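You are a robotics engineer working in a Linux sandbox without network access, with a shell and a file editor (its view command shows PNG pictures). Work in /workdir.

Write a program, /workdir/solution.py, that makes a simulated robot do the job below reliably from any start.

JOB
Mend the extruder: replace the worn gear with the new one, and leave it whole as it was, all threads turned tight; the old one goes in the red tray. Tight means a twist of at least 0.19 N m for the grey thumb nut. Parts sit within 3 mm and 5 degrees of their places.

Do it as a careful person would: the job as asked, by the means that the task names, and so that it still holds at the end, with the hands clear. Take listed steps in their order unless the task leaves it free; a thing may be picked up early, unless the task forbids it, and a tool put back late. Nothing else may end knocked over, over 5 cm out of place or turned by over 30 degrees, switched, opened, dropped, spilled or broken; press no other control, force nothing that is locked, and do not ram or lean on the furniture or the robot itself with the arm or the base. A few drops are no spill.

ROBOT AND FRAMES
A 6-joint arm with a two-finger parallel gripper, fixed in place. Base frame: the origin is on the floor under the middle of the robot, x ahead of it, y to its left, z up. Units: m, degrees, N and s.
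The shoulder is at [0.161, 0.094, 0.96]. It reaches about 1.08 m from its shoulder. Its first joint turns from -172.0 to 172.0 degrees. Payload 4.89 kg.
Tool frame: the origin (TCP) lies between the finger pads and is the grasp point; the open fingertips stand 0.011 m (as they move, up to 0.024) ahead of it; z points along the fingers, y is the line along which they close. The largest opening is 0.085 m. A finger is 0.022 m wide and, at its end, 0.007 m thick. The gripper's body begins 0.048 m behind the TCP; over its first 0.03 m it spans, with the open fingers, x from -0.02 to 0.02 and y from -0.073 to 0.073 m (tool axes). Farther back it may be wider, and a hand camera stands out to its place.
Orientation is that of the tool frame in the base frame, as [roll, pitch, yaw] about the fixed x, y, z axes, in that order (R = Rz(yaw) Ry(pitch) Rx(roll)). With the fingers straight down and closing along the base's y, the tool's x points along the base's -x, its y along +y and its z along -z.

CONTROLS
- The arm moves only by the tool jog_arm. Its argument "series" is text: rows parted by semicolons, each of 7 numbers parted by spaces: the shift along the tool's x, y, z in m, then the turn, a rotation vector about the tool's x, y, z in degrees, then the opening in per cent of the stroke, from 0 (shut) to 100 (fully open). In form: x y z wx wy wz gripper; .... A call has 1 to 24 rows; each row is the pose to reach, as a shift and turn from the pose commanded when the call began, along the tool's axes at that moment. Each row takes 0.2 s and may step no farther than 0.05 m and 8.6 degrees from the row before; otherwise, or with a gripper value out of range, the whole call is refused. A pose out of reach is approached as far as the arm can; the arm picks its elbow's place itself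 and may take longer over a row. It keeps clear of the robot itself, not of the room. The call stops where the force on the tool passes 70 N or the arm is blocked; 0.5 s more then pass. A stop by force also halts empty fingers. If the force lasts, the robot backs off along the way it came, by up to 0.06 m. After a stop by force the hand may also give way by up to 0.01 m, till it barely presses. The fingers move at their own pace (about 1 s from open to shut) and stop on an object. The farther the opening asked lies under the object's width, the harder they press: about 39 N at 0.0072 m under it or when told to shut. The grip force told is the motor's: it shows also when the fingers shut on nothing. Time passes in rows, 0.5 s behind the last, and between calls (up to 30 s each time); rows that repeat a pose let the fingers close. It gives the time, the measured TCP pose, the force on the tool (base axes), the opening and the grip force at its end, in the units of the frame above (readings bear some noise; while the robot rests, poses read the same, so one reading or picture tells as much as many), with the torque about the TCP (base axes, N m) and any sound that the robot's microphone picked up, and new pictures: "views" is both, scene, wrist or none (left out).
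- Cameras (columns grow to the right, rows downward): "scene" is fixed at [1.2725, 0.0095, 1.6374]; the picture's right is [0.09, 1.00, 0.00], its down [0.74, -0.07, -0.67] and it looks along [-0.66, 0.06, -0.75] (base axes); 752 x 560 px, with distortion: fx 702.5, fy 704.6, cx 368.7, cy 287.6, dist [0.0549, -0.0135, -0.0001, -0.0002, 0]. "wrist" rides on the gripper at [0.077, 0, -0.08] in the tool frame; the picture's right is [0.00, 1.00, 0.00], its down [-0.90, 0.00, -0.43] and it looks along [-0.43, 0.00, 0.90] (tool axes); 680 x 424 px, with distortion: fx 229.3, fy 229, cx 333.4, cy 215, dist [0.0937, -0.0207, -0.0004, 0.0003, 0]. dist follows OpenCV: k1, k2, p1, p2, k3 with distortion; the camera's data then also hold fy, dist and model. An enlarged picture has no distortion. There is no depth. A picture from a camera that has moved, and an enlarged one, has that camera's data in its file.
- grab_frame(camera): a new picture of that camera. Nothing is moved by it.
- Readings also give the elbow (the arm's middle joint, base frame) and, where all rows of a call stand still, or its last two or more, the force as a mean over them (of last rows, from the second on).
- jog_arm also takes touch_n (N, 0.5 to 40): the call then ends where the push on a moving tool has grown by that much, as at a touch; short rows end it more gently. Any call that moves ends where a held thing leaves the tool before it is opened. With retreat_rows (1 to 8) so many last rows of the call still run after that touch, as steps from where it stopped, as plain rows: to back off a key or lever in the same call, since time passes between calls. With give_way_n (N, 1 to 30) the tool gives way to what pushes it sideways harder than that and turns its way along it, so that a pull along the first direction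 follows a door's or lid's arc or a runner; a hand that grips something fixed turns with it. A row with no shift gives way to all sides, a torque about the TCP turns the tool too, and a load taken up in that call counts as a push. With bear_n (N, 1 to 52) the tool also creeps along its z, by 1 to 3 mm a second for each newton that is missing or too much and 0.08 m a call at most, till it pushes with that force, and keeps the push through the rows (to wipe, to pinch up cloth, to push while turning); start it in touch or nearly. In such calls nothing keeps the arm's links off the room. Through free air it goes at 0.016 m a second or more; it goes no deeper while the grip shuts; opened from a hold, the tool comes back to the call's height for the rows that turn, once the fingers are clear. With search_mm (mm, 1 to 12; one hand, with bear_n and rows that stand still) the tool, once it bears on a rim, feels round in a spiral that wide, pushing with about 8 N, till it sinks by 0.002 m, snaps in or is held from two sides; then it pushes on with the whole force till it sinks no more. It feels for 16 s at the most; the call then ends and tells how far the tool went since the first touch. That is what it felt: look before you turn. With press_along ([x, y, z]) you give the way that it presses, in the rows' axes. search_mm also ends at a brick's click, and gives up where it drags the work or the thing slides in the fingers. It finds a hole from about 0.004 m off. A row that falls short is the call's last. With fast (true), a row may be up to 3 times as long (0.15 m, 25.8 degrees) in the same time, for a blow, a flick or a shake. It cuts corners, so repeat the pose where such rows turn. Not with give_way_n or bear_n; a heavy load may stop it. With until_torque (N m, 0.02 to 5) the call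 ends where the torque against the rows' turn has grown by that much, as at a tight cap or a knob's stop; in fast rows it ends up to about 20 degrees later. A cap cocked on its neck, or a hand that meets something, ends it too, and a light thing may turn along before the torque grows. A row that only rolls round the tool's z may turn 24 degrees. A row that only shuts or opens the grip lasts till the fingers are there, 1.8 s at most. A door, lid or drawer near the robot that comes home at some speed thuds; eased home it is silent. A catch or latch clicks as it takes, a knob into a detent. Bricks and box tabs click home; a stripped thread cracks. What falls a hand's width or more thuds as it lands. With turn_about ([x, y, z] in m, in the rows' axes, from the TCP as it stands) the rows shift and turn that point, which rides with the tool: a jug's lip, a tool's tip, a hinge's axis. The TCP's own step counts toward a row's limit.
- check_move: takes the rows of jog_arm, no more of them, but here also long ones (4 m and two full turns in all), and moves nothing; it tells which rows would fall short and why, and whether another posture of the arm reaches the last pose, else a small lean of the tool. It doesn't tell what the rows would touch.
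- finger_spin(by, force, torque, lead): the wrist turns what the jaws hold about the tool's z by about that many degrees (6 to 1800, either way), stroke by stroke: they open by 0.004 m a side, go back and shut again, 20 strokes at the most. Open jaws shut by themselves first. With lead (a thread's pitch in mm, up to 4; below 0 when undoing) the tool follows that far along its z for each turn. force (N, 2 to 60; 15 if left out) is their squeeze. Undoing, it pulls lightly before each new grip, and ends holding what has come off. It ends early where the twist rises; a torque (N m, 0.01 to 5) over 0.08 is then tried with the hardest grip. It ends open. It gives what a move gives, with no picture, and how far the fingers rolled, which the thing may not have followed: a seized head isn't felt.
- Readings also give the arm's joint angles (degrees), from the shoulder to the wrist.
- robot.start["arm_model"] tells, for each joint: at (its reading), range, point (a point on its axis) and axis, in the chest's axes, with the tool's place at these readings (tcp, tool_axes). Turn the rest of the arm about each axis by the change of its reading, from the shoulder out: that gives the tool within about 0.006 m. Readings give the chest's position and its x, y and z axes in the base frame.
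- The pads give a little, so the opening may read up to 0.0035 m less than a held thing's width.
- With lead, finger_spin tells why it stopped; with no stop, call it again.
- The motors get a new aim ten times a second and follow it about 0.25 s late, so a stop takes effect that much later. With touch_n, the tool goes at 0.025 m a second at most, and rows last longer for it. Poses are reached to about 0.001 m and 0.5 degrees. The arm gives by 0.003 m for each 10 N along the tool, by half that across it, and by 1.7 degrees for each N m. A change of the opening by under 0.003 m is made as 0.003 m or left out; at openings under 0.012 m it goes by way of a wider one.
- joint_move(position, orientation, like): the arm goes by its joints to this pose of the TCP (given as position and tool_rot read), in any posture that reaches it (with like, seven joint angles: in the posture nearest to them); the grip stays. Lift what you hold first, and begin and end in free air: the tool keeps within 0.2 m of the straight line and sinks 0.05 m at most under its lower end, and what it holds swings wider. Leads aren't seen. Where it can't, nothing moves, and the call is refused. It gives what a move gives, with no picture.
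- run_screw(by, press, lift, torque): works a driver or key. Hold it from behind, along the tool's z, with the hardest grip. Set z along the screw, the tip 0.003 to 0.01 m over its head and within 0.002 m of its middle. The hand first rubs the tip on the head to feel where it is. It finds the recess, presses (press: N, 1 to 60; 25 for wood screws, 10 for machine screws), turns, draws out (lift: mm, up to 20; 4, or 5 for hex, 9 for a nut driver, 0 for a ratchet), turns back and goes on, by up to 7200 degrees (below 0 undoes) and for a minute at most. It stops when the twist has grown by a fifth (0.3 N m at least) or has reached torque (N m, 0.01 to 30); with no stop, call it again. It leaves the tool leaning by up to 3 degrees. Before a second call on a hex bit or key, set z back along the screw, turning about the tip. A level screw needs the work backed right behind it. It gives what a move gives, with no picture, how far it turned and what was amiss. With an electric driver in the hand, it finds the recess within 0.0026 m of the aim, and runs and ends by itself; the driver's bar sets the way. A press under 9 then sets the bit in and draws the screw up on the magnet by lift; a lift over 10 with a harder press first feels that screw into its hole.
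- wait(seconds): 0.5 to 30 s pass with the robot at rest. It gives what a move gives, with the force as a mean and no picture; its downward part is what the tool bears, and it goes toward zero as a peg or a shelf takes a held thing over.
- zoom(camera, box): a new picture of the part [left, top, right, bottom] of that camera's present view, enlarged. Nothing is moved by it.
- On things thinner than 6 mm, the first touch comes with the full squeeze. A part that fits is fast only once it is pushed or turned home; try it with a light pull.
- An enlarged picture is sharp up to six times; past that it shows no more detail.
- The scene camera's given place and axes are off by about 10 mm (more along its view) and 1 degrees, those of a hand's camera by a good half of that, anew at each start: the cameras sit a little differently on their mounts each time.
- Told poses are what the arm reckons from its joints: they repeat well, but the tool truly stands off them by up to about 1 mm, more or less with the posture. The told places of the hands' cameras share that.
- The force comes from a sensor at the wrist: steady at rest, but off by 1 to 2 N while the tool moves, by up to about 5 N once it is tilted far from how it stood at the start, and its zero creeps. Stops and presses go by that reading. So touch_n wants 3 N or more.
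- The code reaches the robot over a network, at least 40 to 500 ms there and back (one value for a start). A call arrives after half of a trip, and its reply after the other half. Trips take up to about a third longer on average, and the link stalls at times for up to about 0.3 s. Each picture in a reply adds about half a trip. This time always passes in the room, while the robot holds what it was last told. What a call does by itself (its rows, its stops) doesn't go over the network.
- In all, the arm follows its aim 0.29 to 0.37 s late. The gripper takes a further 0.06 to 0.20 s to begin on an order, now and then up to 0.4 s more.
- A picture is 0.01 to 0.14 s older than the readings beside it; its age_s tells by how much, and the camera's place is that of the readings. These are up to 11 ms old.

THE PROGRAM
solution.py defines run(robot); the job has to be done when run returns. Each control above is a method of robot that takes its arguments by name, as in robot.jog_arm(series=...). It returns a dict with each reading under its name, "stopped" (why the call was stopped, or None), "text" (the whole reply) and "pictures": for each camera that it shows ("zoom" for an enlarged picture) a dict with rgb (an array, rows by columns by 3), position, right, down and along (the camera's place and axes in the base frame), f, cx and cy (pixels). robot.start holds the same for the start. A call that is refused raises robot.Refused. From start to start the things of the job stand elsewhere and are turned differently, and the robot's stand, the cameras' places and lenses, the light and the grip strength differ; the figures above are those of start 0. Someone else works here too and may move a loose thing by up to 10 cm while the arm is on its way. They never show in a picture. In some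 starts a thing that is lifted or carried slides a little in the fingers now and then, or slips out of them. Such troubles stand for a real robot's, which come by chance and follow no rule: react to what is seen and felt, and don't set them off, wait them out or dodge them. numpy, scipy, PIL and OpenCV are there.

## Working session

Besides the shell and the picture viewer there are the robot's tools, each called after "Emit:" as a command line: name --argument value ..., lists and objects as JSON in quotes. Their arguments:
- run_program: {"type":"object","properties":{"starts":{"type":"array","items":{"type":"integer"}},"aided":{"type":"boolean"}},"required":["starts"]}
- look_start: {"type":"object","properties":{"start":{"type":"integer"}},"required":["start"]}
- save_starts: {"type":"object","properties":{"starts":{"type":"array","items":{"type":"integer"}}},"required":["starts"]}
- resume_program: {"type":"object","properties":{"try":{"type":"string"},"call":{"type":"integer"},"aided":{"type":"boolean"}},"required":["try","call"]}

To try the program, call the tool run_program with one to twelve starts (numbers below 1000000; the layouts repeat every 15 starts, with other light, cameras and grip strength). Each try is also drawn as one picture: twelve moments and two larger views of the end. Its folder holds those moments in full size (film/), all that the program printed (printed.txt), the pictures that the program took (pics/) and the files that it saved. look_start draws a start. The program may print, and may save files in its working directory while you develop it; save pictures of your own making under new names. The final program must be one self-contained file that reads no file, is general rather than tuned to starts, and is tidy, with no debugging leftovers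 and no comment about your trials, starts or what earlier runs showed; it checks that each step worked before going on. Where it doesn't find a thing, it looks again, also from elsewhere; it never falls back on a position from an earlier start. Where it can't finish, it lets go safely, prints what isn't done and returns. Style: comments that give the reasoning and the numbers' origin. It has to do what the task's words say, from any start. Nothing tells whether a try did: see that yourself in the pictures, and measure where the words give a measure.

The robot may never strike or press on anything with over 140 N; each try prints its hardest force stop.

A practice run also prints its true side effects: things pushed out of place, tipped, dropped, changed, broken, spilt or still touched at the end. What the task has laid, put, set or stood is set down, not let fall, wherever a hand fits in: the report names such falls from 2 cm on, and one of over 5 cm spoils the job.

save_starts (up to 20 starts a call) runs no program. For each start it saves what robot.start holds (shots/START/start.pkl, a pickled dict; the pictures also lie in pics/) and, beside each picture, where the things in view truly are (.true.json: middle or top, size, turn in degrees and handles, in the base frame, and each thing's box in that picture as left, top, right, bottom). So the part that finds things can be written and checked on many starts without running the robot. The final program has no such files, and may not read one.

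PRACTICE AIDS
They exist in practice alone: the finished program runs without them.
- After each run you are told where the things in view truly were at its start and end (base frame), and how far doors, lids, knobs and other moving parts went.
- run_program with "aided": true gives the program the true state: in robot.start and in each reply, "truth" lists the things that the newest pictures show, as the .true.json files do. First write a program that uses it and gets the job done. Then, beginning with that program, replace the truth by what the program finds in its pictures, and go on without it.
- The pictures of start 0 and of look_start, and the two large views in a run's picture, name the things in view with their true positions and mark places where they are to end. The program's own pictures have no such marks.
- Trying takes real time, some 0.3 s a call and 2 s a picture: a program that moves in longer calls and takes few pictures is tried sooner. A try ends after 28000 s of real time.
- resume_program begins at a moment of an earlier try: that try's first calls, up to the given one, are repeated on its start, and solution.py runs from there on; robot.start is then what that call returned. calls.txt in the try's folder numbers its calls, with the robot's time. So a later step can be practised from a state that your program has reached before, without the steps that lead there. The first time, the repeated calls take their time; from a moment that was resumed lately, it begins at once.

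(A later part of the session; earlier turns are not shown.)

```bash
mkdir -p /workdir/dev; cd /workdir; cat > dev/base.py <<'EOF'
import numpy as np, cv2, pickle
from scipy.spatial.transform import Rotation as Rot

def Rm(rpy): return Rot.from_euler('xyz', rpy, degrees=True).as_matrix()
DOWN = np.diag([-1.,1.,-1.])
def Rz(a): return Rot.from_euler('z', a, degrees=True).as_matrix()
def Ry(a): return Rot.from_euler('y', a, degrees=True).as_matrix()
def Rx(a): return Rot.from_euler('x', a, degrees=True).as_matrix()

class Arm:
    def __init__(s, robot):
        s.r = robot; s.last = robot.start; s.grip = 100
        s.p = np.array(s.last['position'], float); s.R = Rm(s.last['tool_rot'])
    def take(s, rep):
        s.last = rep
        s.p = np.array(rep['position'], float); s.R = Rm(rep['tool_rot'])
        return rep
    def go(s, p, R=None, grip=None, step=0.04, views=None, hold=0, **kw):
        if R is None: R = s.R
        if grip is not None: s.grip = grip
        p = np.array(p, float)
        while True:
            d = s.R.T @ (p - s.p); w = Rot.from_matrix(s.R.T @ R).as_rotvec(degrees=True)
            n = max(1, int(np.ceil(max(np.linalg.norm(d)/step, np.linalg.norm(w)/8))))
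            m = min(n, 24-hold)
            rows = [list(d*(i+1)/n)+list(w*(i+1)/n)+[s.grip] for i in range(m)]
            rows += [rows[-1]]*hold
            a = dict(kw)
            if views and m == n: a['views'] = views
            rep = s.take(s.r.jog_arm(series='; '.join(' '.join('%.5f'%v for v in r) for r in rows), **a))
            if m == n or rep['stopped']: return rep
EOF
cat > dev/e1.py <<'EOF'
def run(robot):
    a = Arm(robot)
    for t in robot.start['truth']: print(t)
    shots = []
    def keep(name, rep):
        for c, p in rep['pictures'].items(): shots.append((name, c, p, a.p.copy(), a.R.copy()))
    r = robot.zoom(camera='scene', box=[455, 330, 735, 495]); keep('leaf', r); print(r['text']); print({k:v for k,v in r['pictures']['zoom'].items() if k!='rgb'}, r['pictures']['zoom']['rgb'].shape)
    r = robot.zoom(camera='scene', box=[295, 380, 450, 495]); keep('ext', r)
    r = a.go([0.80, 0.31, 0.98], DOWN, views='wrist'); keep('leafw', r); print(r['text'])
    r = robot.zoom(camera='wrist', box=[170, 20, 500, 330]); keep('leafz', r)
    print({k:v for k,v in r['pictures']['zoom'].items() if k!='rgb'}, r['pictures']['zoom']['rgb'].shape)
    r = a.go([0.84, 0.05, 0.98], DOWN, views='wrist'); keep('top', r); print(r['text'])
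    r = robot.zoom(camera='wrist', box=[220, 120, 450, 270]); keep('topz', r)
    r = a.go([0.76, 0.05, 0.93], Ry(-35) @ DOWN, views='both'); keep('side', r); print(r['text'])
    r = robot.zoom(camera='wrist', box=[190, 120, 480, 330]); keep('sidez', r)
    r = a.go([0.76, 0.05, 1.0], DOWN)
    pickle.dump(shots, open('e1.pkl', 'wb'))
EOF
cat dev/base.py dev/e1.py > solution.py
```

```text
(no output)
```

Emit:
run_program --starts '[0]' --aided true

```text
start 0: the program ran to its end; ended at 14 s after 9 calls; force stops 0; side effects: none; picture: runs/002_start0/film.png
truly, at the start (base frame, m): new gear middle [0.785, -0.1, 0.811], turned -34.0 degrees; blue bridge middle [0.82, 0.05, 0.891], turned -90.0 degrees; grey thumb nut middle [0.82, 0.104, 0.902], turned -90.0 degrees; grey thumb nut middle [0.82, -0.004, 0.902], turned -90.0 degrees; worn gear middle [0.82, 0.042, 0.869], turned -90.0 degrees; tray top [0.79, -0.245, 0.804], turned -90.0 degrees
truly, at the end (base frame, m): new gear middle [0.785, -0.1, 0.811], turned -34.0 degrees; ball bearing middle [0.82, 0.042, 0.884], turned -90.0 degrees; blue bridge middle [0.82, 0.05, 0.891], turned -90.0 degrees; grey thumb nut middle [0.82, 0.104, 0.902], turned -90.0 degrees; grey thumb nut middle [0.82, -0.004, 0.902], turned -90.0 degrees; worn gear middle [0.82, 0.042, 0.869], turned -90.0 degrees; tray top [0.79, -0.245, 0.804], turned -90.0 degrees; extruder middle [0.82, 0.05, 0.851], turned -90.0 degrees; grey printed cover middle [0.975, 0.11, 0.815], turned -90.0 degrees; sanding block middle [0.99, -0.05, 0.815], turned -75.0 degrees; extruder leaflet middle [0.781, 0.342, 0.8], turned -91.0 degrees; red tray middle [0.79, -0.245, 0.81], turned -90.0 degrees; green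 misprint middle [1.03, 0.195, 0.817], turned -90.0 degrees; hex key middle [1.07, 0.09, 0.802], turned -85.0 degrees; purple misprint middle [1.01, 0.25, 0.818], turned -90.0 degrees; brass insert of the orange mount middle [1.14, 0.08, 0.824], slid to 0.0 (shut 0.0, open 0.01)
truly, parts that move: scrap mill crank turns from 0 (shut) to 360 (open) degrees: 0 at the start, 0 to 0 on the way, 0 at the end; scrap mill drawer slides from 0 (shut) to 85 (open) mm: 0 at the start, 0 to 0 on the way, 0 at the end; brass insert of the blue mount slides from 0 (shut) to 10 (open) mm: 0 at the start, 0 to 0 on the way, 0 at the end; brass insert of the orange mount slides from 0 (shut) to 10 (open) mm: 0 at the start, 0 to 0 on the way, 0 at the end
': 'blue bridge', 'centre': [0.82, 0.05, 0.891], 'size': [0.136, 0.028, 0.008], 'yaw': -90.0, 'tilt': 0, 'foot_top_z': [0.887, 0.895]}
{'name': 'grey thumb nut', 'centre': [0.82, 0.104, 0.902], 'size': [0.026, 0.026, 0.014], 'yaw': -90.0, 'tilt': 0, 'foot_top_z': [0.895, 0.909]}
{'name': 'grey thumb nut', 'centre': [0.82, -0.004, 0.902], 'size': [0.026, 0.026, 0.014], 'yaw': -90.0, 'tilt': 0, 'foot_top_z': [0.895, 0.909]}
{'name': 'worn gear', 'centre': [0.82, 0.042, 0.869], 'size': [0.057, 0.057, 0.022], 'yaw': -90.0, 'tilt': 0, 'foot_top_z': [0.858, 0.88]}
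{'name': 'tray', 'top': [0.79, -0.245, 0.804], 'size': [0.104, 0.094], 'yaw': -90.0}
2.73 times; it has an f, cx and cy of its own
{'position': array([1.2725, 0.0095, 1.6374]), 'right': array([0.0928, 0.9957, 0.    ]), 'down': array([ 0.7425, -0.0692, -0.6662]), 'along': array([-0.6634,  0.0618, -0.7458]), 'f': 1916.8, 'cx': -234.4, 'cy': -57.3, 'age_s': 0.019} (561, 752, 3)
clock: 5.1
position: [0.7997, 0.3107, 0.9796]
tool_rot: [-179.8, -0.3, 180.0]
wrist_force: [-0.2, -0.1, -0.1]
torque: [0.01, -0.04, 0.01]
gripper_width: 0.0853
grasp_force: 0.1
joint angles: [13.2, 45.3, 0.0, 50.1, 95.1, 90.2, 13.3]
elbow: [0.3519, 0.0761, 1.259]
joints allow a turn about the tool's z of: [160.0, -180.0]
chest position: [0.0001, 0.0001, 0.9601]
chest axes: [[1.0, 0.0001, 0.0], [-0.0001, 1.0, 0.0], [0.0, 0.0, 1.0]]
{'position': array([0.7233, 0.311 , 1.06  ]), 'right': array([ 3.0e-04,  1.0e+00, -2.4e-03]), 'down': array([9.035e-01, 8.000e-04, 4.286e-01]), 'along': array([ 0.4286, -0.0023, -0.9035]), 'f': 325.6, 'cx': 338.0, 'cy': 263.2, 'age_s': 0.016} (423, 680, 3)
clock: 8.0
position: [0.8404, 0.0493, 0.9793]
tool_rot: [179.6, 0.3, -179.9]
wrist_force: [0.0, 0.2, 0.1]
torque: [-0.05, 0.02, 0.01]
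gripper_width: 0.0853
grasp_force: 0.1
joint angles: [-6.4, 41.4, 0.0, 57.1, 98.8, 89.6, -6.4]
elbow: [0.3401, -0.0241, 1.2788]
joints allow a turn about the tool's z of: [180.0, -160.0]
chest position: [0.0001, -0.0001, 0.9601]
chest axes: [[1.0, -0.0001, 0.0], [0.0001, 1.0, 0.0], [0.0, 0.0, 1.0]]
clock: 10.7
position: [0.7597, 0.0501, 0.9302]
tool_rot: [-179.6, 34.9, -179.7]
wrist_force: [-4.0, -1.4, 0.1]
torque: [0.14, -0.45, 0.16]
gripper_width: 0.0853
grasp_force: 0.1
joint angles: [-8.6, 25.4, 0.0, 108.4, 168.5, 85.3, -7.3]
elbow: [0.2421, -0.0202, 1.3439]
joints allow a turn about the tool's z of: [180.0, -160.0]
chest position: [0.0001, -0.0, 0.9601]
chest axes: [[1.0, 0.0, 0.0], [0.0, 1.0, 0.0], [0.0, 0.0, 1.0]]
```

```bash
cd /workdir; ls -R runs/002_start0; cat runs/002_start0/calls.txt
```

```text
runs/002_start0:
calls.txt
e1.pkl
film
film.png
pics
printed.txt
solution.py

runs/002_start0/film:
00_0s.png
01_0s.png
02_5s.png
03_5s.png
04_5s.png
05_5s.png
06_11s.png
07_11s.png
08_11s.png
09_11s.png
10_14s.png
11_14s.png

runs/002_start0/pics:
000_scene.json
000_scene.png
000_wrist.json
000_wrist.png
001_zoom.json
001_zoom.png
002_zoom.json
002_zoom.png
003_wrist.json
003_wrist.png
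005_zoom.json
005_zoom.png
006_wrist.json
006_wrist.png
007_zoom.json
007_zoom.png
008_scene.json
008_scene.png
008_wrist.json
008_wrist.png
009_zoom.json
009_zoom.png
1 0.2 s zoom
2 0.6 s zoom
3 5.1 s jog_arm
4 5.5 s zoom
5 8.0 s jog_arm
6 8.5 s zoom
7 10.7 s jog_arm
8 11.3 s zoom
9 13.4 s jog_arm
```

View /workdir/runs/002_start0/film.png

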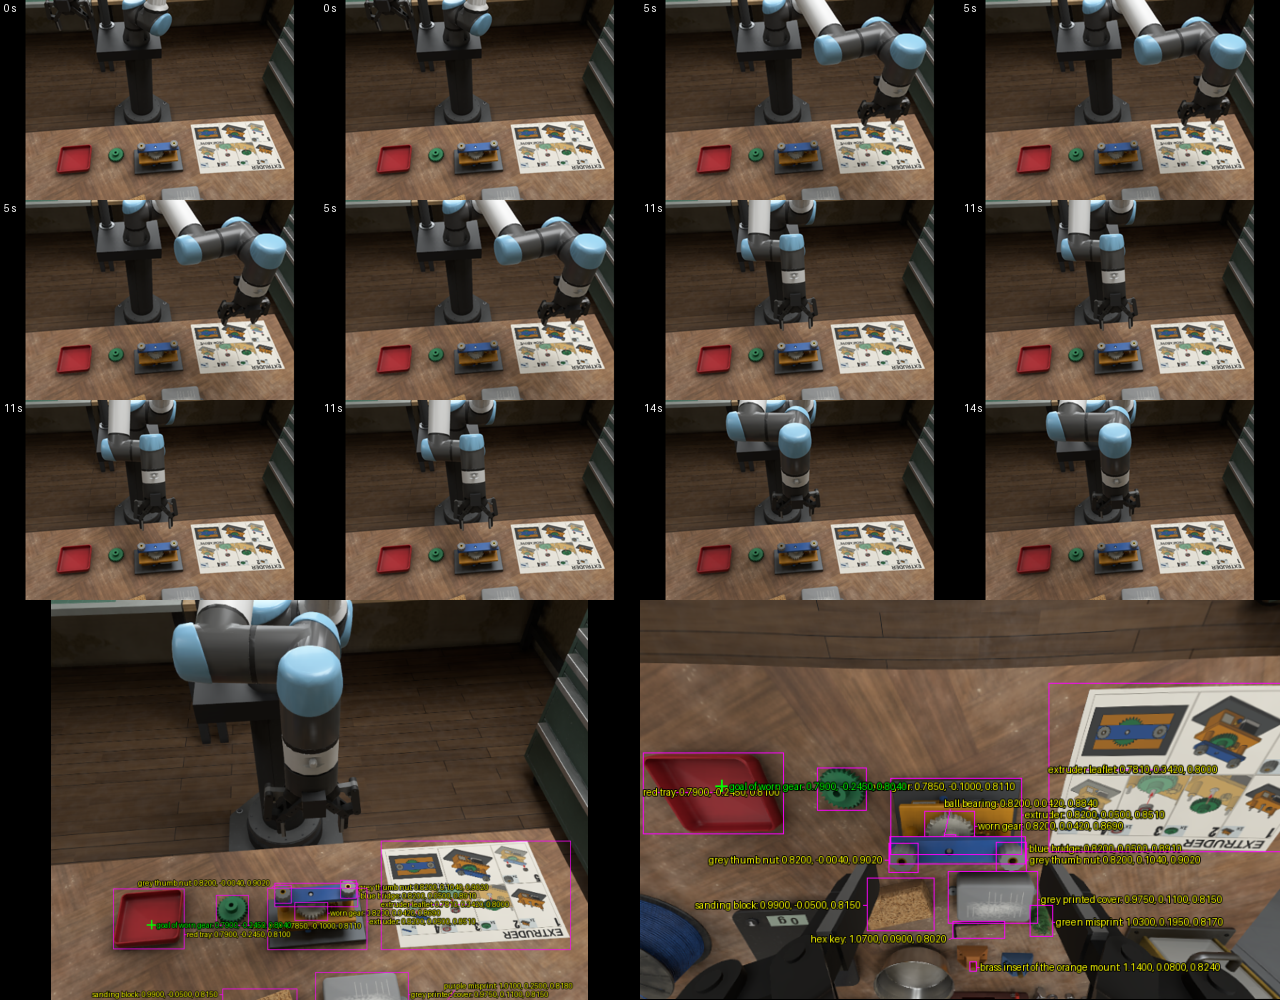

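```bash
cd /workdir; python3 -c "
import cv2,numpy as np
P='runs/002_start0/pics/'
a=cv2.imread(P+'005_zoom.png');a=cv2.resize(a[::-1,::-1],None,fx=2,fy=2,interpolation=cv2.INTER_CUBIC);cv2.imwrite('pics/a.png',a)
a=[cv2.imread(P+n) for n in ['007_zoom.png','009_zoom.png','006_wrist.png','008_wrist.png']]
a=[cv2.resize(x,(680,424)) for x in a]
cv2.imwrite('pics/b.png',np.vstack([np.hstack(a[:2]),np.hstack(a[2:])]))
a=[cv2.imread(P+n) for n in ['001_zoom.png','002_zoom.png']]
a=[cv2.resize(x,(752,560)) for x in a]
cv2.imwrite('pics/c.png',np.hstack([a[0][::-1,::-1],a[1]]))
"
```

```text
(no output)
```

View /workdir/pics/a.png

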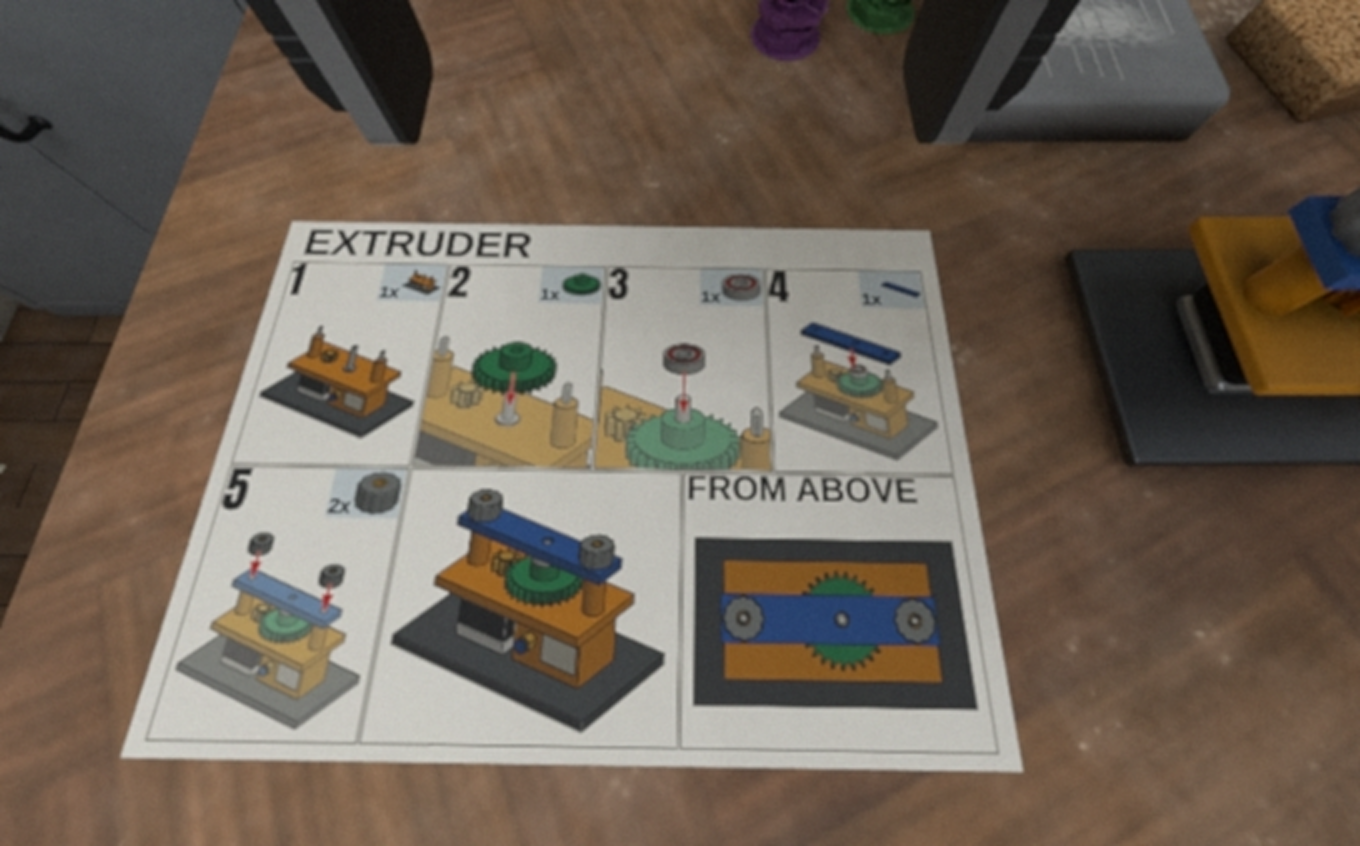

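View /workdir/pics/b.png

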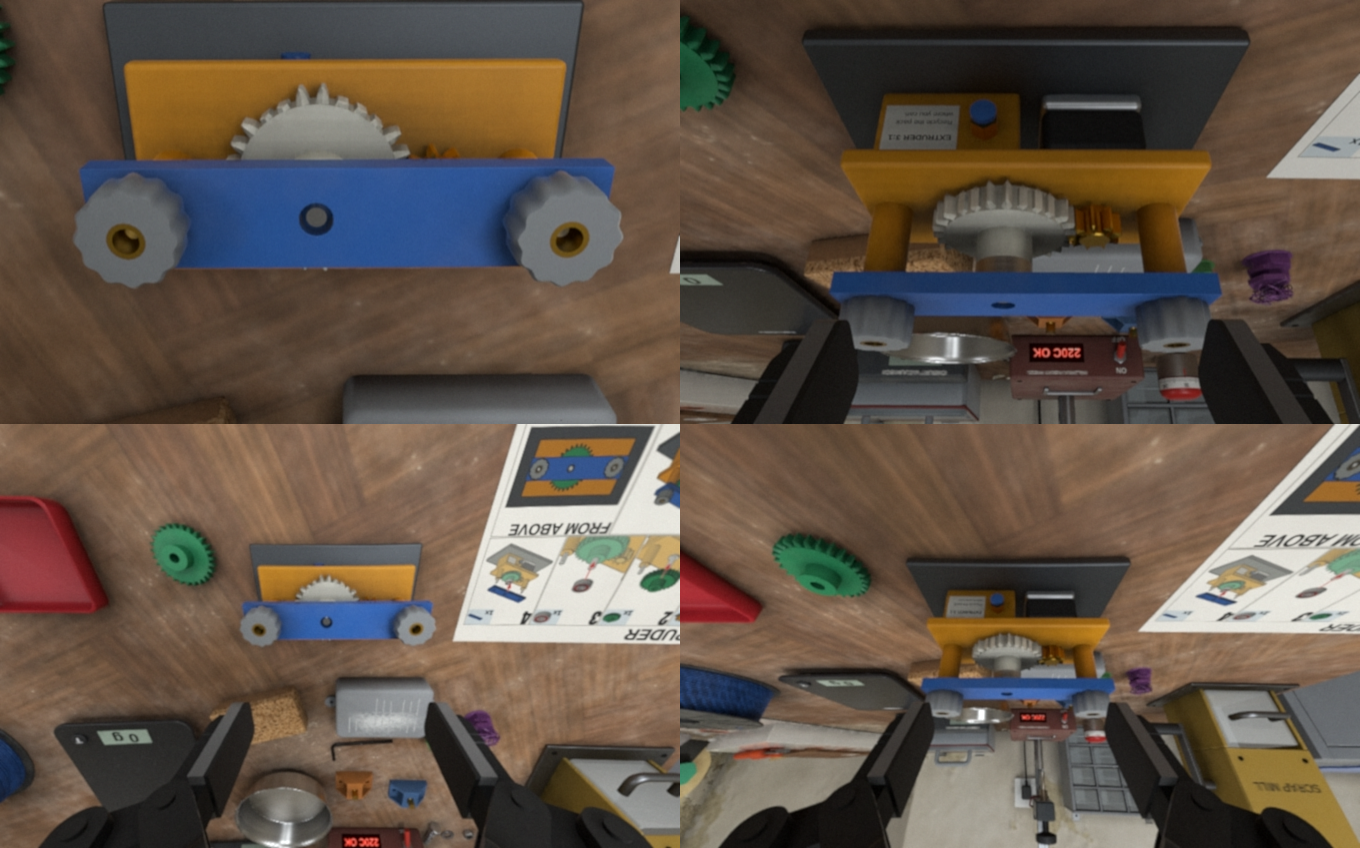

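View /workdir/pics/c.png

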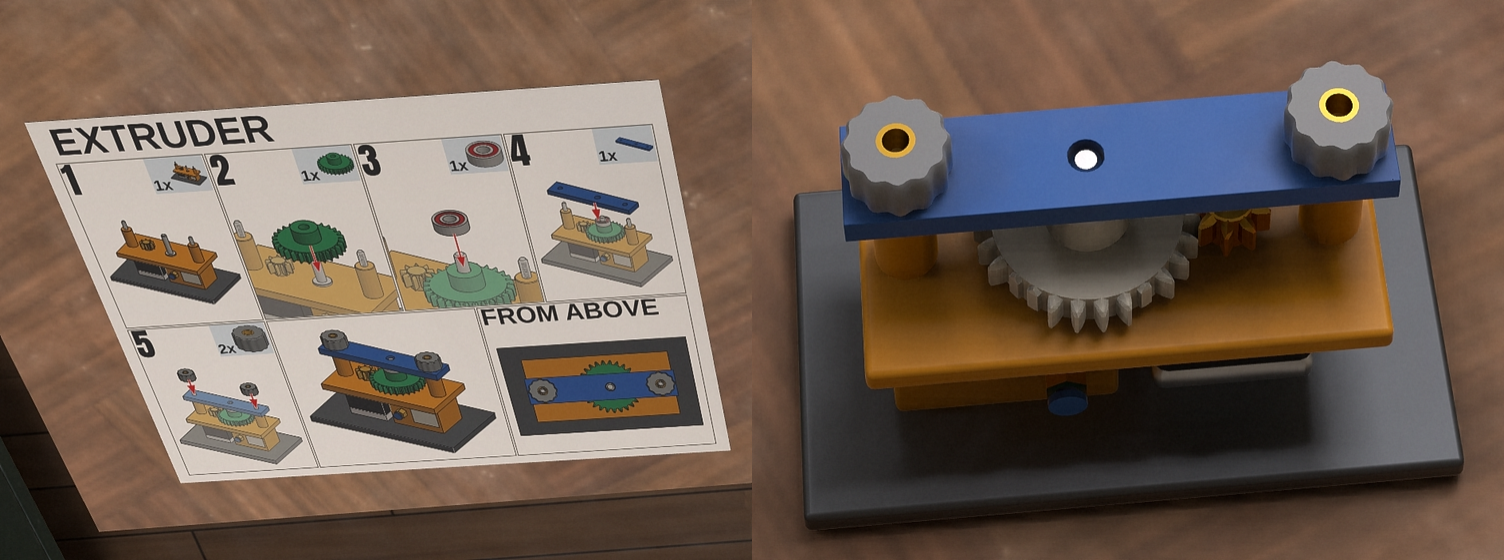

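```bash
cd /workdir; cat >> dev/base.py <<'EOF'

def tip(w): return 0.011 + np.sqrt(0.0575**2 - (0.037-(0.085-w)/2)**2) - 0.044
def pct(w): return float(np.clip(w/0.085*100, 0, 100))
KEEP = ('joint angles','elbow','chest position','chest axes')
def show(tag, r):
    print('##', tag, ' | '.join(l for l in r['text'].split('\n') if not l.startswith(KEEP)), '| stopped', r['stopped'])
def truth(r, names=None):
    for t in r.get('truth', []):
        if names is None or any(n in t['name'] for n in names): print('   T', t['name'], t.get('centre', t.get('top')), t['yaw'], t.get('tilt'))
EOF
cat > dev/e2.py <<'EOF'
def run(robot):
    a = Arm(robot)
    N = np.array([0.82, -0.004])
    r = a.go([*N, 0.97], DOWN, grip=pct(0.04), views='wrist'); show('above', r)
    r = a.go([*N, 0.921], DOWN, step=0.02, hold=2, views='wrist'); show('down', r)
    r = a.go(a.p, DOWN, grip=pct(0.018), hold=3, views='wrist'); show('grip', r); truth(r, ['nut'])
    robot.zoom(camera='wrist', box=[270, 220, 400, 320])
    for i in range(4):
        r = a.take(robot.finger_spin(by=-720, force=30, lead=-1.0)); show('spin', r)
        r = robot.zoom(camera='wrist', box=[270, 220, 400, 320]); truth(r, ['nut'])
        if a.last['gripper_width'] < 0.027: break
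    r = a.go(a.p + [0,0,0.03], None, grip=pct(a.last['gripper_width']-0.006) if a.last['gripper_width'] < 0.027 else pct(0.04), step=0.01, touch_n=10, views='both'); show('up', r); truth(r, ['nut'])
    r = robot.zoom(camera='wrist', box=[250, 150, 420, 320]); truth(r, ['nut'])
EOF
cat dev/base.py dev/e2.py > solution.py
```

```text
(no output)
```

Emit:
run_program --starts '[0]' --aided true

```text
start 0: the program ran to its end; ended at 222 s after 12 calls; force stops 0; side effects: fd nut2 is still touched; picture: runs/003_start0/film.png
truly, at the start (base frame, m): new gear middle [0.785, -0.1, 0.811], turned -34.0 degrees; blue bridge middle [0.82, 0.05, 0.891], turned -90.0 degrees; grey thumb nut middle [0.82, 0.104, 0.902], turned -90.0 degrees; grey thumb nut middle [0.82, -0.004, 0.902], turned -90.0 degrees; worn gear middle [0.82, 0.042, 0.869], turned -90.0 degrees; tray top [0.79, -0.245, 0.804], turned -90.0 degrees
truly, at the end (base frame, m): new gear middle [0.785, -0.1, 0.811], turned -34.0 degrees; ball bearing middle [0.82, 0.042, 0.884], turned -90.0 degrees; blue bridge middle [0.82, 0.05, 0.891], turned -90.0 degrees; grey thumb nut middle [0.82, 0.104, 0.902], turned -90.0 degrees; grey thumb nut middle [0.82, -0.004, 0.944], turned -90.0 degrees; worn gear middle [0.82, 0.042, 0.869], turned -90.0 degrees; tray top [0.79, -0.245, 0.804], turned -90.0 degrees; extruder middle [0.82, 0.05, 0.851], turned -90.0 degrees; sanding block middle [0.99, -0.05, 0.815], turned -75.0 degrees; grey printed cover middle [0.975, 0.11, 0.815], turned -90.0 degrees; red tray middle [0.79, -0.245, 0.81], turned -90.0 degrees; hex key middle [1.07, 0.09, 0.802], turned -85.0 degrees; green misprint middle [1.03, 0.195, 0.817], turned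 -90.0 degrees; purple misprint middle [1.01, 0.25, 0.818], turned -90.0 degrees; orange printed mount middle [1.14, 0.08, 0.81], turned -90.0 degrees; kitchen scale tare button middle [1.014, -0.285, 0.819], slid to -0.0 (shut 0.0, open 0.002)
truly, parts that move: brass insert of the orange mount slides from 0 (shut) to 10 (open) mm: 0 at the start, 0 to 0 on the way, 0 at the end; kitchen scale tare button slides from 0 (shut) to 2 (open) mm: -0 at the start, -0 to -0 on the way, -0 at the end
gripper_width: 0.0408 | grasp_force: 0.0 | joints allow a turn about the tool's z of: [180.0, -160.0] | stopped None
## down clock: 5.5 | position: [0.8193, -0.0047, 0.9216] | tool_rot: [-179.9, 0.3, -180.0] | wrist_force: [0.2, 0.2, -0.2] | mean force: [0.39, 0.0, -0.18] | torque: [-0.03, 0.02, 0.03] | gripper_width: 0.0408 | grasp_force: 0.0 | joints allow a turn about the tool's z of: [180.0, -160.0] | stopped None
## grip clock: 8.0 | position: [0.8192, -0.0043, 0.9219] | tool_rot: [179.7, -0.1, 180.0] | wrist_force: [0.0, -1.9, 0.2] | mean force: [-0.05, 0.39, -0.04] | torque: [0.13, 0.06, -0.02] | gripper_width: 0.026 | grasp_force: 38.2 | joints allow a turn about the tool's z of: [180.0, -160.0] | stopped None
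   T grey thumb nut [0.82, 0.104, 0.902] -90.0 0
   T grey thumb nut [0.82, -0.004, 0.902] -90.0 0
## spin clock: 77.2 | position: [0.8195, -0.0047, 0.9233] | tool_rot: [179.2, 0.2, -179.6] | wrist_force: [0.5, 0.0, 0.1] | mean force: [0.31, -0.1, 0.06] | torque: [0.0, 0.06, 0.01] | gripper_width: 0.0388 | grasp_force: 0.0 | fingers rolled: -720.0 | strokes: 6 | stopped None
   T grey thumb nut [0.82, 0.104, 0.902] -90.0 0
   T grey thumb nut [0.82, -0.004, 0.904] -90.0 0
## spin clock: 150.6 | position: [0.8192, -0.0041, 0.9255] | tool_rot: [179.4, 0.0, -179.8] | wrist_force: [0.0, -0.1, 0.3] | mean force: [0.07, 0.0, 0.21] | torque: [0.01, -0.01, 0.01] | gripper_width: 0.0388 | grasp_force: 0.0 | fingers rolled: -720.0 | strokes: 6 | stopped None
   T grey thumb nut [0.82, 0.104, 0.902] -90.0 0
   T grey thumb nut [0.82, -0.004, 0.906] -90.0 0
## spin clock: 218.7 | position: [0.8198, -0.0045, 0.9327] | tool_rot: [179.0, 0.1, -179.6] | wrist_force: [0.1, 0.6, -0.4] | torque: [-0.09, 0.0, 0.0] | gripper_width: 0.026 | grasp_force: 38.7 | fingers rolled: -720.0 | strokes: 6 | stopped: it has come off its thread and is still held | stopped it has come off its thread and is still held
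   T grey thumb nut [0.82, 0.104, 0.902] -90.0 0
   T grey thumb nut [0.82, -0.004, 0.913] -90.0 0
## up clock: 221.4 | position: [0.8199, -0.0045, 0.9628] | tool_rot: [179.0, 0.0, -179.6] | wrist_force: [0.1, 0.1, -0.3] | torque: [-0.02, -0.01, -0.01] | gripper_width: 0.026 | grasp_force: 24.0 | joints allow a turn about the tool's z of: [180.0, -160.0] | stopped None
   T grey thumb nut [0.82, 0.104, 0.902] -90.0 0
   T grey thumb nut [0.82, -0.004, 0.944] -90.0 0
   T grey thumb nut [0.82, 0.104, 0.902] -90.0 0
   T grey thumb nut [0.82, -0.004, 0.944] -90.0 0
```

```bash
cd /workdir; d=$(ls -d runs/* | tail -1); echo $d; cat $d/printed.txt; cat $d/calls.txt; ls $d/pics
```

```text
runs/003_start0
## above clock: 3.4 | position: [0.8206, -0.0032, 0.9696] | tool_rot: [-179.9, -0.2, 180.0] | wrist_force: [-0.1, 0.4, 0.5] | torque: [-0.08, -0.02, 0.01] | gripper_width: 0.0408 | grasp_force: 0.0 | joints allow a turn about the tool's z of: [180.0, -160.0] | stopped None
## down clock: 5.5 | position: [0.8193, -0.0047, 0.9216] | tool_rot: [-179.9, 0.3, -180.0] | wrist_force: [0.2, 0.2, -0.2] | mean force: [0.39, 0.0, -0.18] | torque: [-0.03, 0.02, 0.03] | gripper_width: 0.0408 | grasp_force: 0.0 | joints allow a turn about the tool's z of: [180.0, -160.0] | stopped None
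## grip clock: 8.0 | position: [0.8192, -0.0043, 0.9219] | tool_rot: [179.7, -0.1, 180.0] | wrist_force: [0.0, -1.9, 0.2] | mean force: [-0.05, 0.39, -0.04] | torque: [0.13, 0.06, -0.02] | gripper_width: 0.026 | grasp_force: 38.2 | joints allow a turn about the tool's z of: [180.0, -160.0] | stopped None
   T grey thumb nut [0.82, 0.104, 0.902] -90.0 0
   T grey thumb nut [0.82, -0.004, 0.902] -90.0 0
## spin clock: 77.2 | position: [0.8195, -0.0047, 0.9233] | tool_rot: [179.2, 0.2, -179.6] | wrist_force: [0.5, 0.0, 0.1] | mean force: [0.31, -0.1, 0.06] | torque: [0.0, 0.06, 0.01] | gripper_width: 0.0388 | grasp_force: 0.0 | fingers rolled: -720.0 | strokes: 6 | stopped None
   T grey thumb nut [0.82, 0.104, 0.902] -90.0 0
   T grey thumb nut [0.82, -0.004, 0.904] -90.0 0
## spin clock: 150.6 | position: [0.8192, -0.0041, 0.9255] | tool_rot: [179.4, 0.0, -179.8] | wrist_force: [0.0, -0.1, 0.3] | mean force: [0.07, 0.0, 0.21] | torque: [0.01, -0.01, 0.01] | gripper_width: 0.0388 | grasp_force: 0.0 | fingers rolled: -720.0 | strokes: 6 | stopped None
   T grey thumb nut [0.82, 0.104, 0.902] -90.0 0
   T grey thumb nut [0.82, -0.004, 0.906] -90.0 0
## spin clock: 218.7 | position: [0.8198, -0.0045, 0.9327] | tool_rot: [179.0, 0.1, -179.6] | wrist_force: [0.1, 0.6, -0.4] | torque: [-0.09, 0.0, 0.0] | gripper_width: 0.026 | grasp_force: 38.7 | fingers rolled: -720.0 | strokes: 6 | stopped: it has come off its thread and is still held | stopped it has come off its thread and is still held
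   T grey thumb nut [0.82, 0.104, 0.902] -90.0 0
   T grey thumb nut [0.82, -0.004, 0.913] -90.0 0
## up clock: 221.4 | position: [0.8199, -0.0045, 0.9628] | tool_rot: [179.0, 0.0, -179.6] | wrist_force: [0.1, 0.1, -0.3] | torque: [-0.02, -0.01, -0.01] | gripper_width: 0.026 | grasp_force: 24.0 | joints allow a turn about the tool's z of: [180.0, -160.0] | stopped None
   T grey thumb nut [0.82, 0.104, 0.902] -90.0 0
   T grey thumb nut [0.82, -0.004, 0.944] -90.0 0
   T grey thumb nut [0.82, 0.104, 0.902] -90.0 0
   T grey thumb nut [0.82, -0.004, 0.944] -90.0 0
1 3.4 s jog_arm
2 5.5 s jog_arm
3 8.0 s jog_arm
4 8.5 s zoom
5 77.2 s finger_spin
6 77.5 s zoom
7 150.6 s finger_spin
8 150.9 s zoom
9 218.7 s finger_spin
10 219.1 s zoom
11 221.4 s jog_arm
12 222.0 s zoom
000_scene.json
000_scene.png
000_wrist.json
000_wrist.png
001_wrist.json
001_wrist.png
002_wrist.json
002_wrist.png
004_wrist.json
004_wrist.png
005_zoom.json
005_zoom.png
008_zoom.json
008_zoom.png
011_zoom.json
011_zoom.png
014_zoom.json
014_zoom.png
015_scene.json
015_scene.png
015_wrist.json
015_wrist.png
016_zoom.json
016_zoom.png
```

```bash
cd /workdir; cat > dev/e3.py <<'EOF'
def run(robot):
    a = Arm(robot)
    st = {'p': a.p.copy(), 'R': a.R.copy()}
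    def cmd(p, R, tag, n=1, hold=0, g=50, **kw):
        p = np.array(p, float)
        d = st['R'].T @ (p - st['p']); w = Rot.from_matrix(st['R'].T @ R).as_rotvec(degrees=True)
        rows = [list(d*(i+1)/n)+list(w*(i+1)/n)+[g] for i in range(n)]
        rows += [rows[-1]]*hold
        r = a.take(robot.jog_arm(series='; '.join(' '.join('%.6f'%v for v in r) for r in rows), **kw))
        st['p'] = p; st['R'] = R
        print(tag, r['clock'], 'err mm', np.round((a.p-p)*1000,2), 'rot', np.round(Rot.from_matrix(a.R @ R.T).as_rotvec(degrees=True),2), 'F', r['wrist_force'], r.get('mean force'), 'T', r['torque'], r['stopped'])
    P = np.array([0.82, 0.0, 1.0])
    cmd(P, DOWN, 'go', 16)
    for i in range(2): cmd(P, DOWN, 'same')
    cmd(P, DOWN, 'same hold', hold=4)
    for i in range(1,9): cmd(P+[0.0003*i,0,0], DOWN, 'x+%.1f'%(0.3*i))
    for i in range(7,-1,-1): cmd(P+[0.0003*i,0,0], DOWN, 'x+%.1f'%(0.3*i))
    for i in range(1,6): cmd(P+[0,0.0003*i,0], DOWN, 'y+%.1f'%(0.3*i))
    for i in range(4,-1,-1): cmd(P+[0,0.0003*i,0], DOWN, 'y+%.1f'%(0.3*i))
    for i in range(1,8): cmd(P+[0,0,-0.003*i], DOWN, 'z-%.1f'%(3*i))
    for k in range(3):
        cmd(P+[0,0,0.05], DOWN, 'up', 3)
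        cmd(P, DOWN, 'down', 5)
    for k in range(2):
        cmd(P+[0,0.1,0.0], DOWN, 'left', 3)
        cmd(P, DOWN, 'back', 5)
    for ang in (80,160,80,0,-80,-160,-80,0):
        cmd(P, Rz(ang)@DOWN, 'rot %d'%ang, 4)
    r = robot.wait(seconds=2); show('wait', r)
    print(r.keys())
EOF
cat dev/base.py dev/e3.py > solution.py
```

```text
(no output)
```

Emit:
run_program --starts '[0]' --aided true

```text
start 0: the program ran to its end; ended at 80 s after 56 calls; force stops 0; side effects: none; picture: runs/004_start0/film.png
truly, at the start (base frame, m): new gear middle [0.785, -0.1, 0.811], turned -34.0 degrees; blue bridge middle [0.82, 0.05, 0.891], turned -90.0 degrees; grey thumb nut middle [0.82, 0.104, 0.902], turned -90.0 degrees; grey thumb nut middle [0.82, -0.004, 0.902], turned -90.0 degrees; worn gear middle [0.82, 0.042, 0.869], turned -90.0 degrees; tray top [0.79, -0.245, 0.804], turned -90.0 degrees
truly, at the end (base frame, m): new gear middle [0.785, -0.1, 0.811], turned -34.0 degrees; blue bridge middle [0.82, 0.05, 0.891], turned -90.0 degrees; grey thumb nut middle [0.82, 0.104, 0.902], turned -90.0 degrees; grey thumb nut middle [0.82, -0.004, 0.902], turned -90.0 degrees; worn gear middle [0.82, 0.042, 0.869], turned -90.0 degrees; tray top [0.79, -0.245, 0.804], turned -90.0 degrees; extruder middle [0.82, 0.05, 0.851], turned -90.0 degrees; sanding block middle [0.99, -0.05, 0.815], turned -75.0 degrees; grey printed cover middle [0.975, 0.11, 0.815], turned -90.0 degrees; red tray middle [0.79, -0.245, 0.81], turned -90.0 degrees; hex key middle [1.07, 0.09, 0.802], turned -85.0 degrees; green misprint middle [1.03, 0.195, 0.817], turned -90.0 degrees; purple misprint middle [1.01, 0.25, 0.818], turned -90.0 degrees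; brass insert of the orange mount middle [1.14, 0.08, 0.824], slid to 0.0 (shut 0.0, open 0.01); orange printed mount middle [1.14, 0.08, 0.81], turned -90.0 degrees; kitchen scale tare button middle [1.014, -0.285, 0.819], slid to -0.0 (shut 0.0, open 0.002)
truly, parts that move: brass insert of the orange mount slides from 0 (shut) to 10 (open) mm: 0 at the start, 0 to 0 on the way, 0 at the end; kitchen scale tare button slides from 0 (shut) to 2 (open) mm: -0 at the start, -0 to -0 on the way, -0 at the end
 T [-0.05, -0.02, 0.01] None
z-21.0 46.0 err mm [-0.2  0.4 -0.1] rot [-0.1  0.1  0. ] F [-0.6, 0.6, 0.1] None T [-0.08, -0.1, 0.01] None
up 47.5 err mm [-0.1  0.2  0.5] rot [-0.1  0.1  0. ] F [0.0, 0.1, -0.8] None T [-0.02, 0.0, -0.01] None
down 49.5 err mm [-0.2  0.5 -0.5] rot [-0.1  0.1  0. ] F [-0.1, 0.4, 0.7] None T [-0.07, -0.01, 0.01] None
up 51.0 err mm [-0.1  0.5 -0.5] rot [-0.1  0.1  0. ] F [-0.2, 0.0, -0.3] None T [-0.01, -0.03, 0.0] None
down 53.0 err mm [ 0.3  0.3 -0.4] rot [-0.1  0.1  0. ] F [0.2, 0.1, 0.2] None T [-0.02, 0.01, 0.03] None
up 54.5 err mm [-0.1  0.5 -0.1] rot [-0.1  0.1  0. ] F [0.0, 0.2, -0.7] None T [-0.04, -0.01, 0.0] None
down 56.5 err mm [-0.1  0.3 -0.2] rot [-0.1  0.1  0. ] F [-0.2, -0.3, 0.0] None T [0.04, -0.03, 0.01] None
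left 58.0 err mm [-0.6  0.6  0.2] rot [-0.2  0.1  0. ] F [-0.1, 0.3, 0.1] None T [-0.03, -0.03, 0.01] None
back 60.0 err mm [ 0.2  0.1 -0.1] rot [-0.   0.1 -0. ] F [-0.1, -0.3, -0.2] None T [0.02, 0.01, 0.0] None
left 61.5 err mm [0.5 0.2 0.6] rot [-0.2  0.1  0. ] F [-0.2, 0.8, 0.4] None T [-0.1, -0.03, 0.02] None
back 63.5 err mm [0.1 0.  0.3] rot [-0.   0.1 -0. ] F [0.1, 0.1, 0.0] None T [-0.05, 0.03, 0.01] None
rot 80 65.2 err mm [0.1 0.2 0. ] rot [-0.1   0.02  0.  ] F [0.2, 0.3, 0.1] None T [-0.06, 0.03, 0.0] None
rot 160 67.0 err mm [0.1 0.2 0.1] rot [-0.   0.   0.1] F [0.0, 0.4, 0.1] None T [-0.06, -0.01, 0.02] None
rot 80 68.8 err mm [0.1 0.2 0.1] rot [-0.  -0.  -0.1] F [0.2, 0.4, 0.0] None T [-0.07, 0.03, 0.01] None
rot 0 70.5 err mm [0.1 0.2 0. ] rot [-0.1  0.  -0.3] F [-0.1, -0.2, -0.6] None T [0.02, -0.01, 0.01] None
rot -80 72.2 err mm [0.2 0.2 0. ] rot [-0.03  0.2  -0.1 ] F [-0.6, 0.3, 0.5] None T [-0.04, -0.09, 0.01] None
rot -160 74.0 err mm [0.2 0.2 0. ] rot [ 0.15  0.16 -0.1 ] F [-0.3, 0.6, 0.0] None T [-0.1, -0.04, 0.01] None
rot -80 75.7 err mm [0.2 0.2 0.2] rot [-0.13  0.18 -0.  ] F [0.4, 0.3, 0.1] None T [-0.06, 0.07, 0.02] None
rot 0 77.5 err mm [ 0.2  0.2 -0.1] rot [-0.1 -0.1 -0.1] F [-0.6, 0.4, 0.3] None T [-0.06, -0.08, 0.03] None
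## wait clock: 80.3 | position: [0.8202, 0.0002, 1.0] | tool_rot: [-179.9, 0.0, 179.8] | wrist_force: [-0.2, 0.2, 0.4] | mean force: [-0.25, 0.36, 0.44] | torque: [-0.04, -0.03, 0.02] | gripper_width: 0.0428 | grasp_force: 0.0 | stopped None
dict_keys(['stopped', 'text', 'clock', 'position', 'tool_rot', 'wrist_force', 'mean force', 'torque', 'gripper_width', 'grasp_force', 'joint angles', 'elbow', 'chest position', 'chest axes', 'truth', 'pictures'])
```

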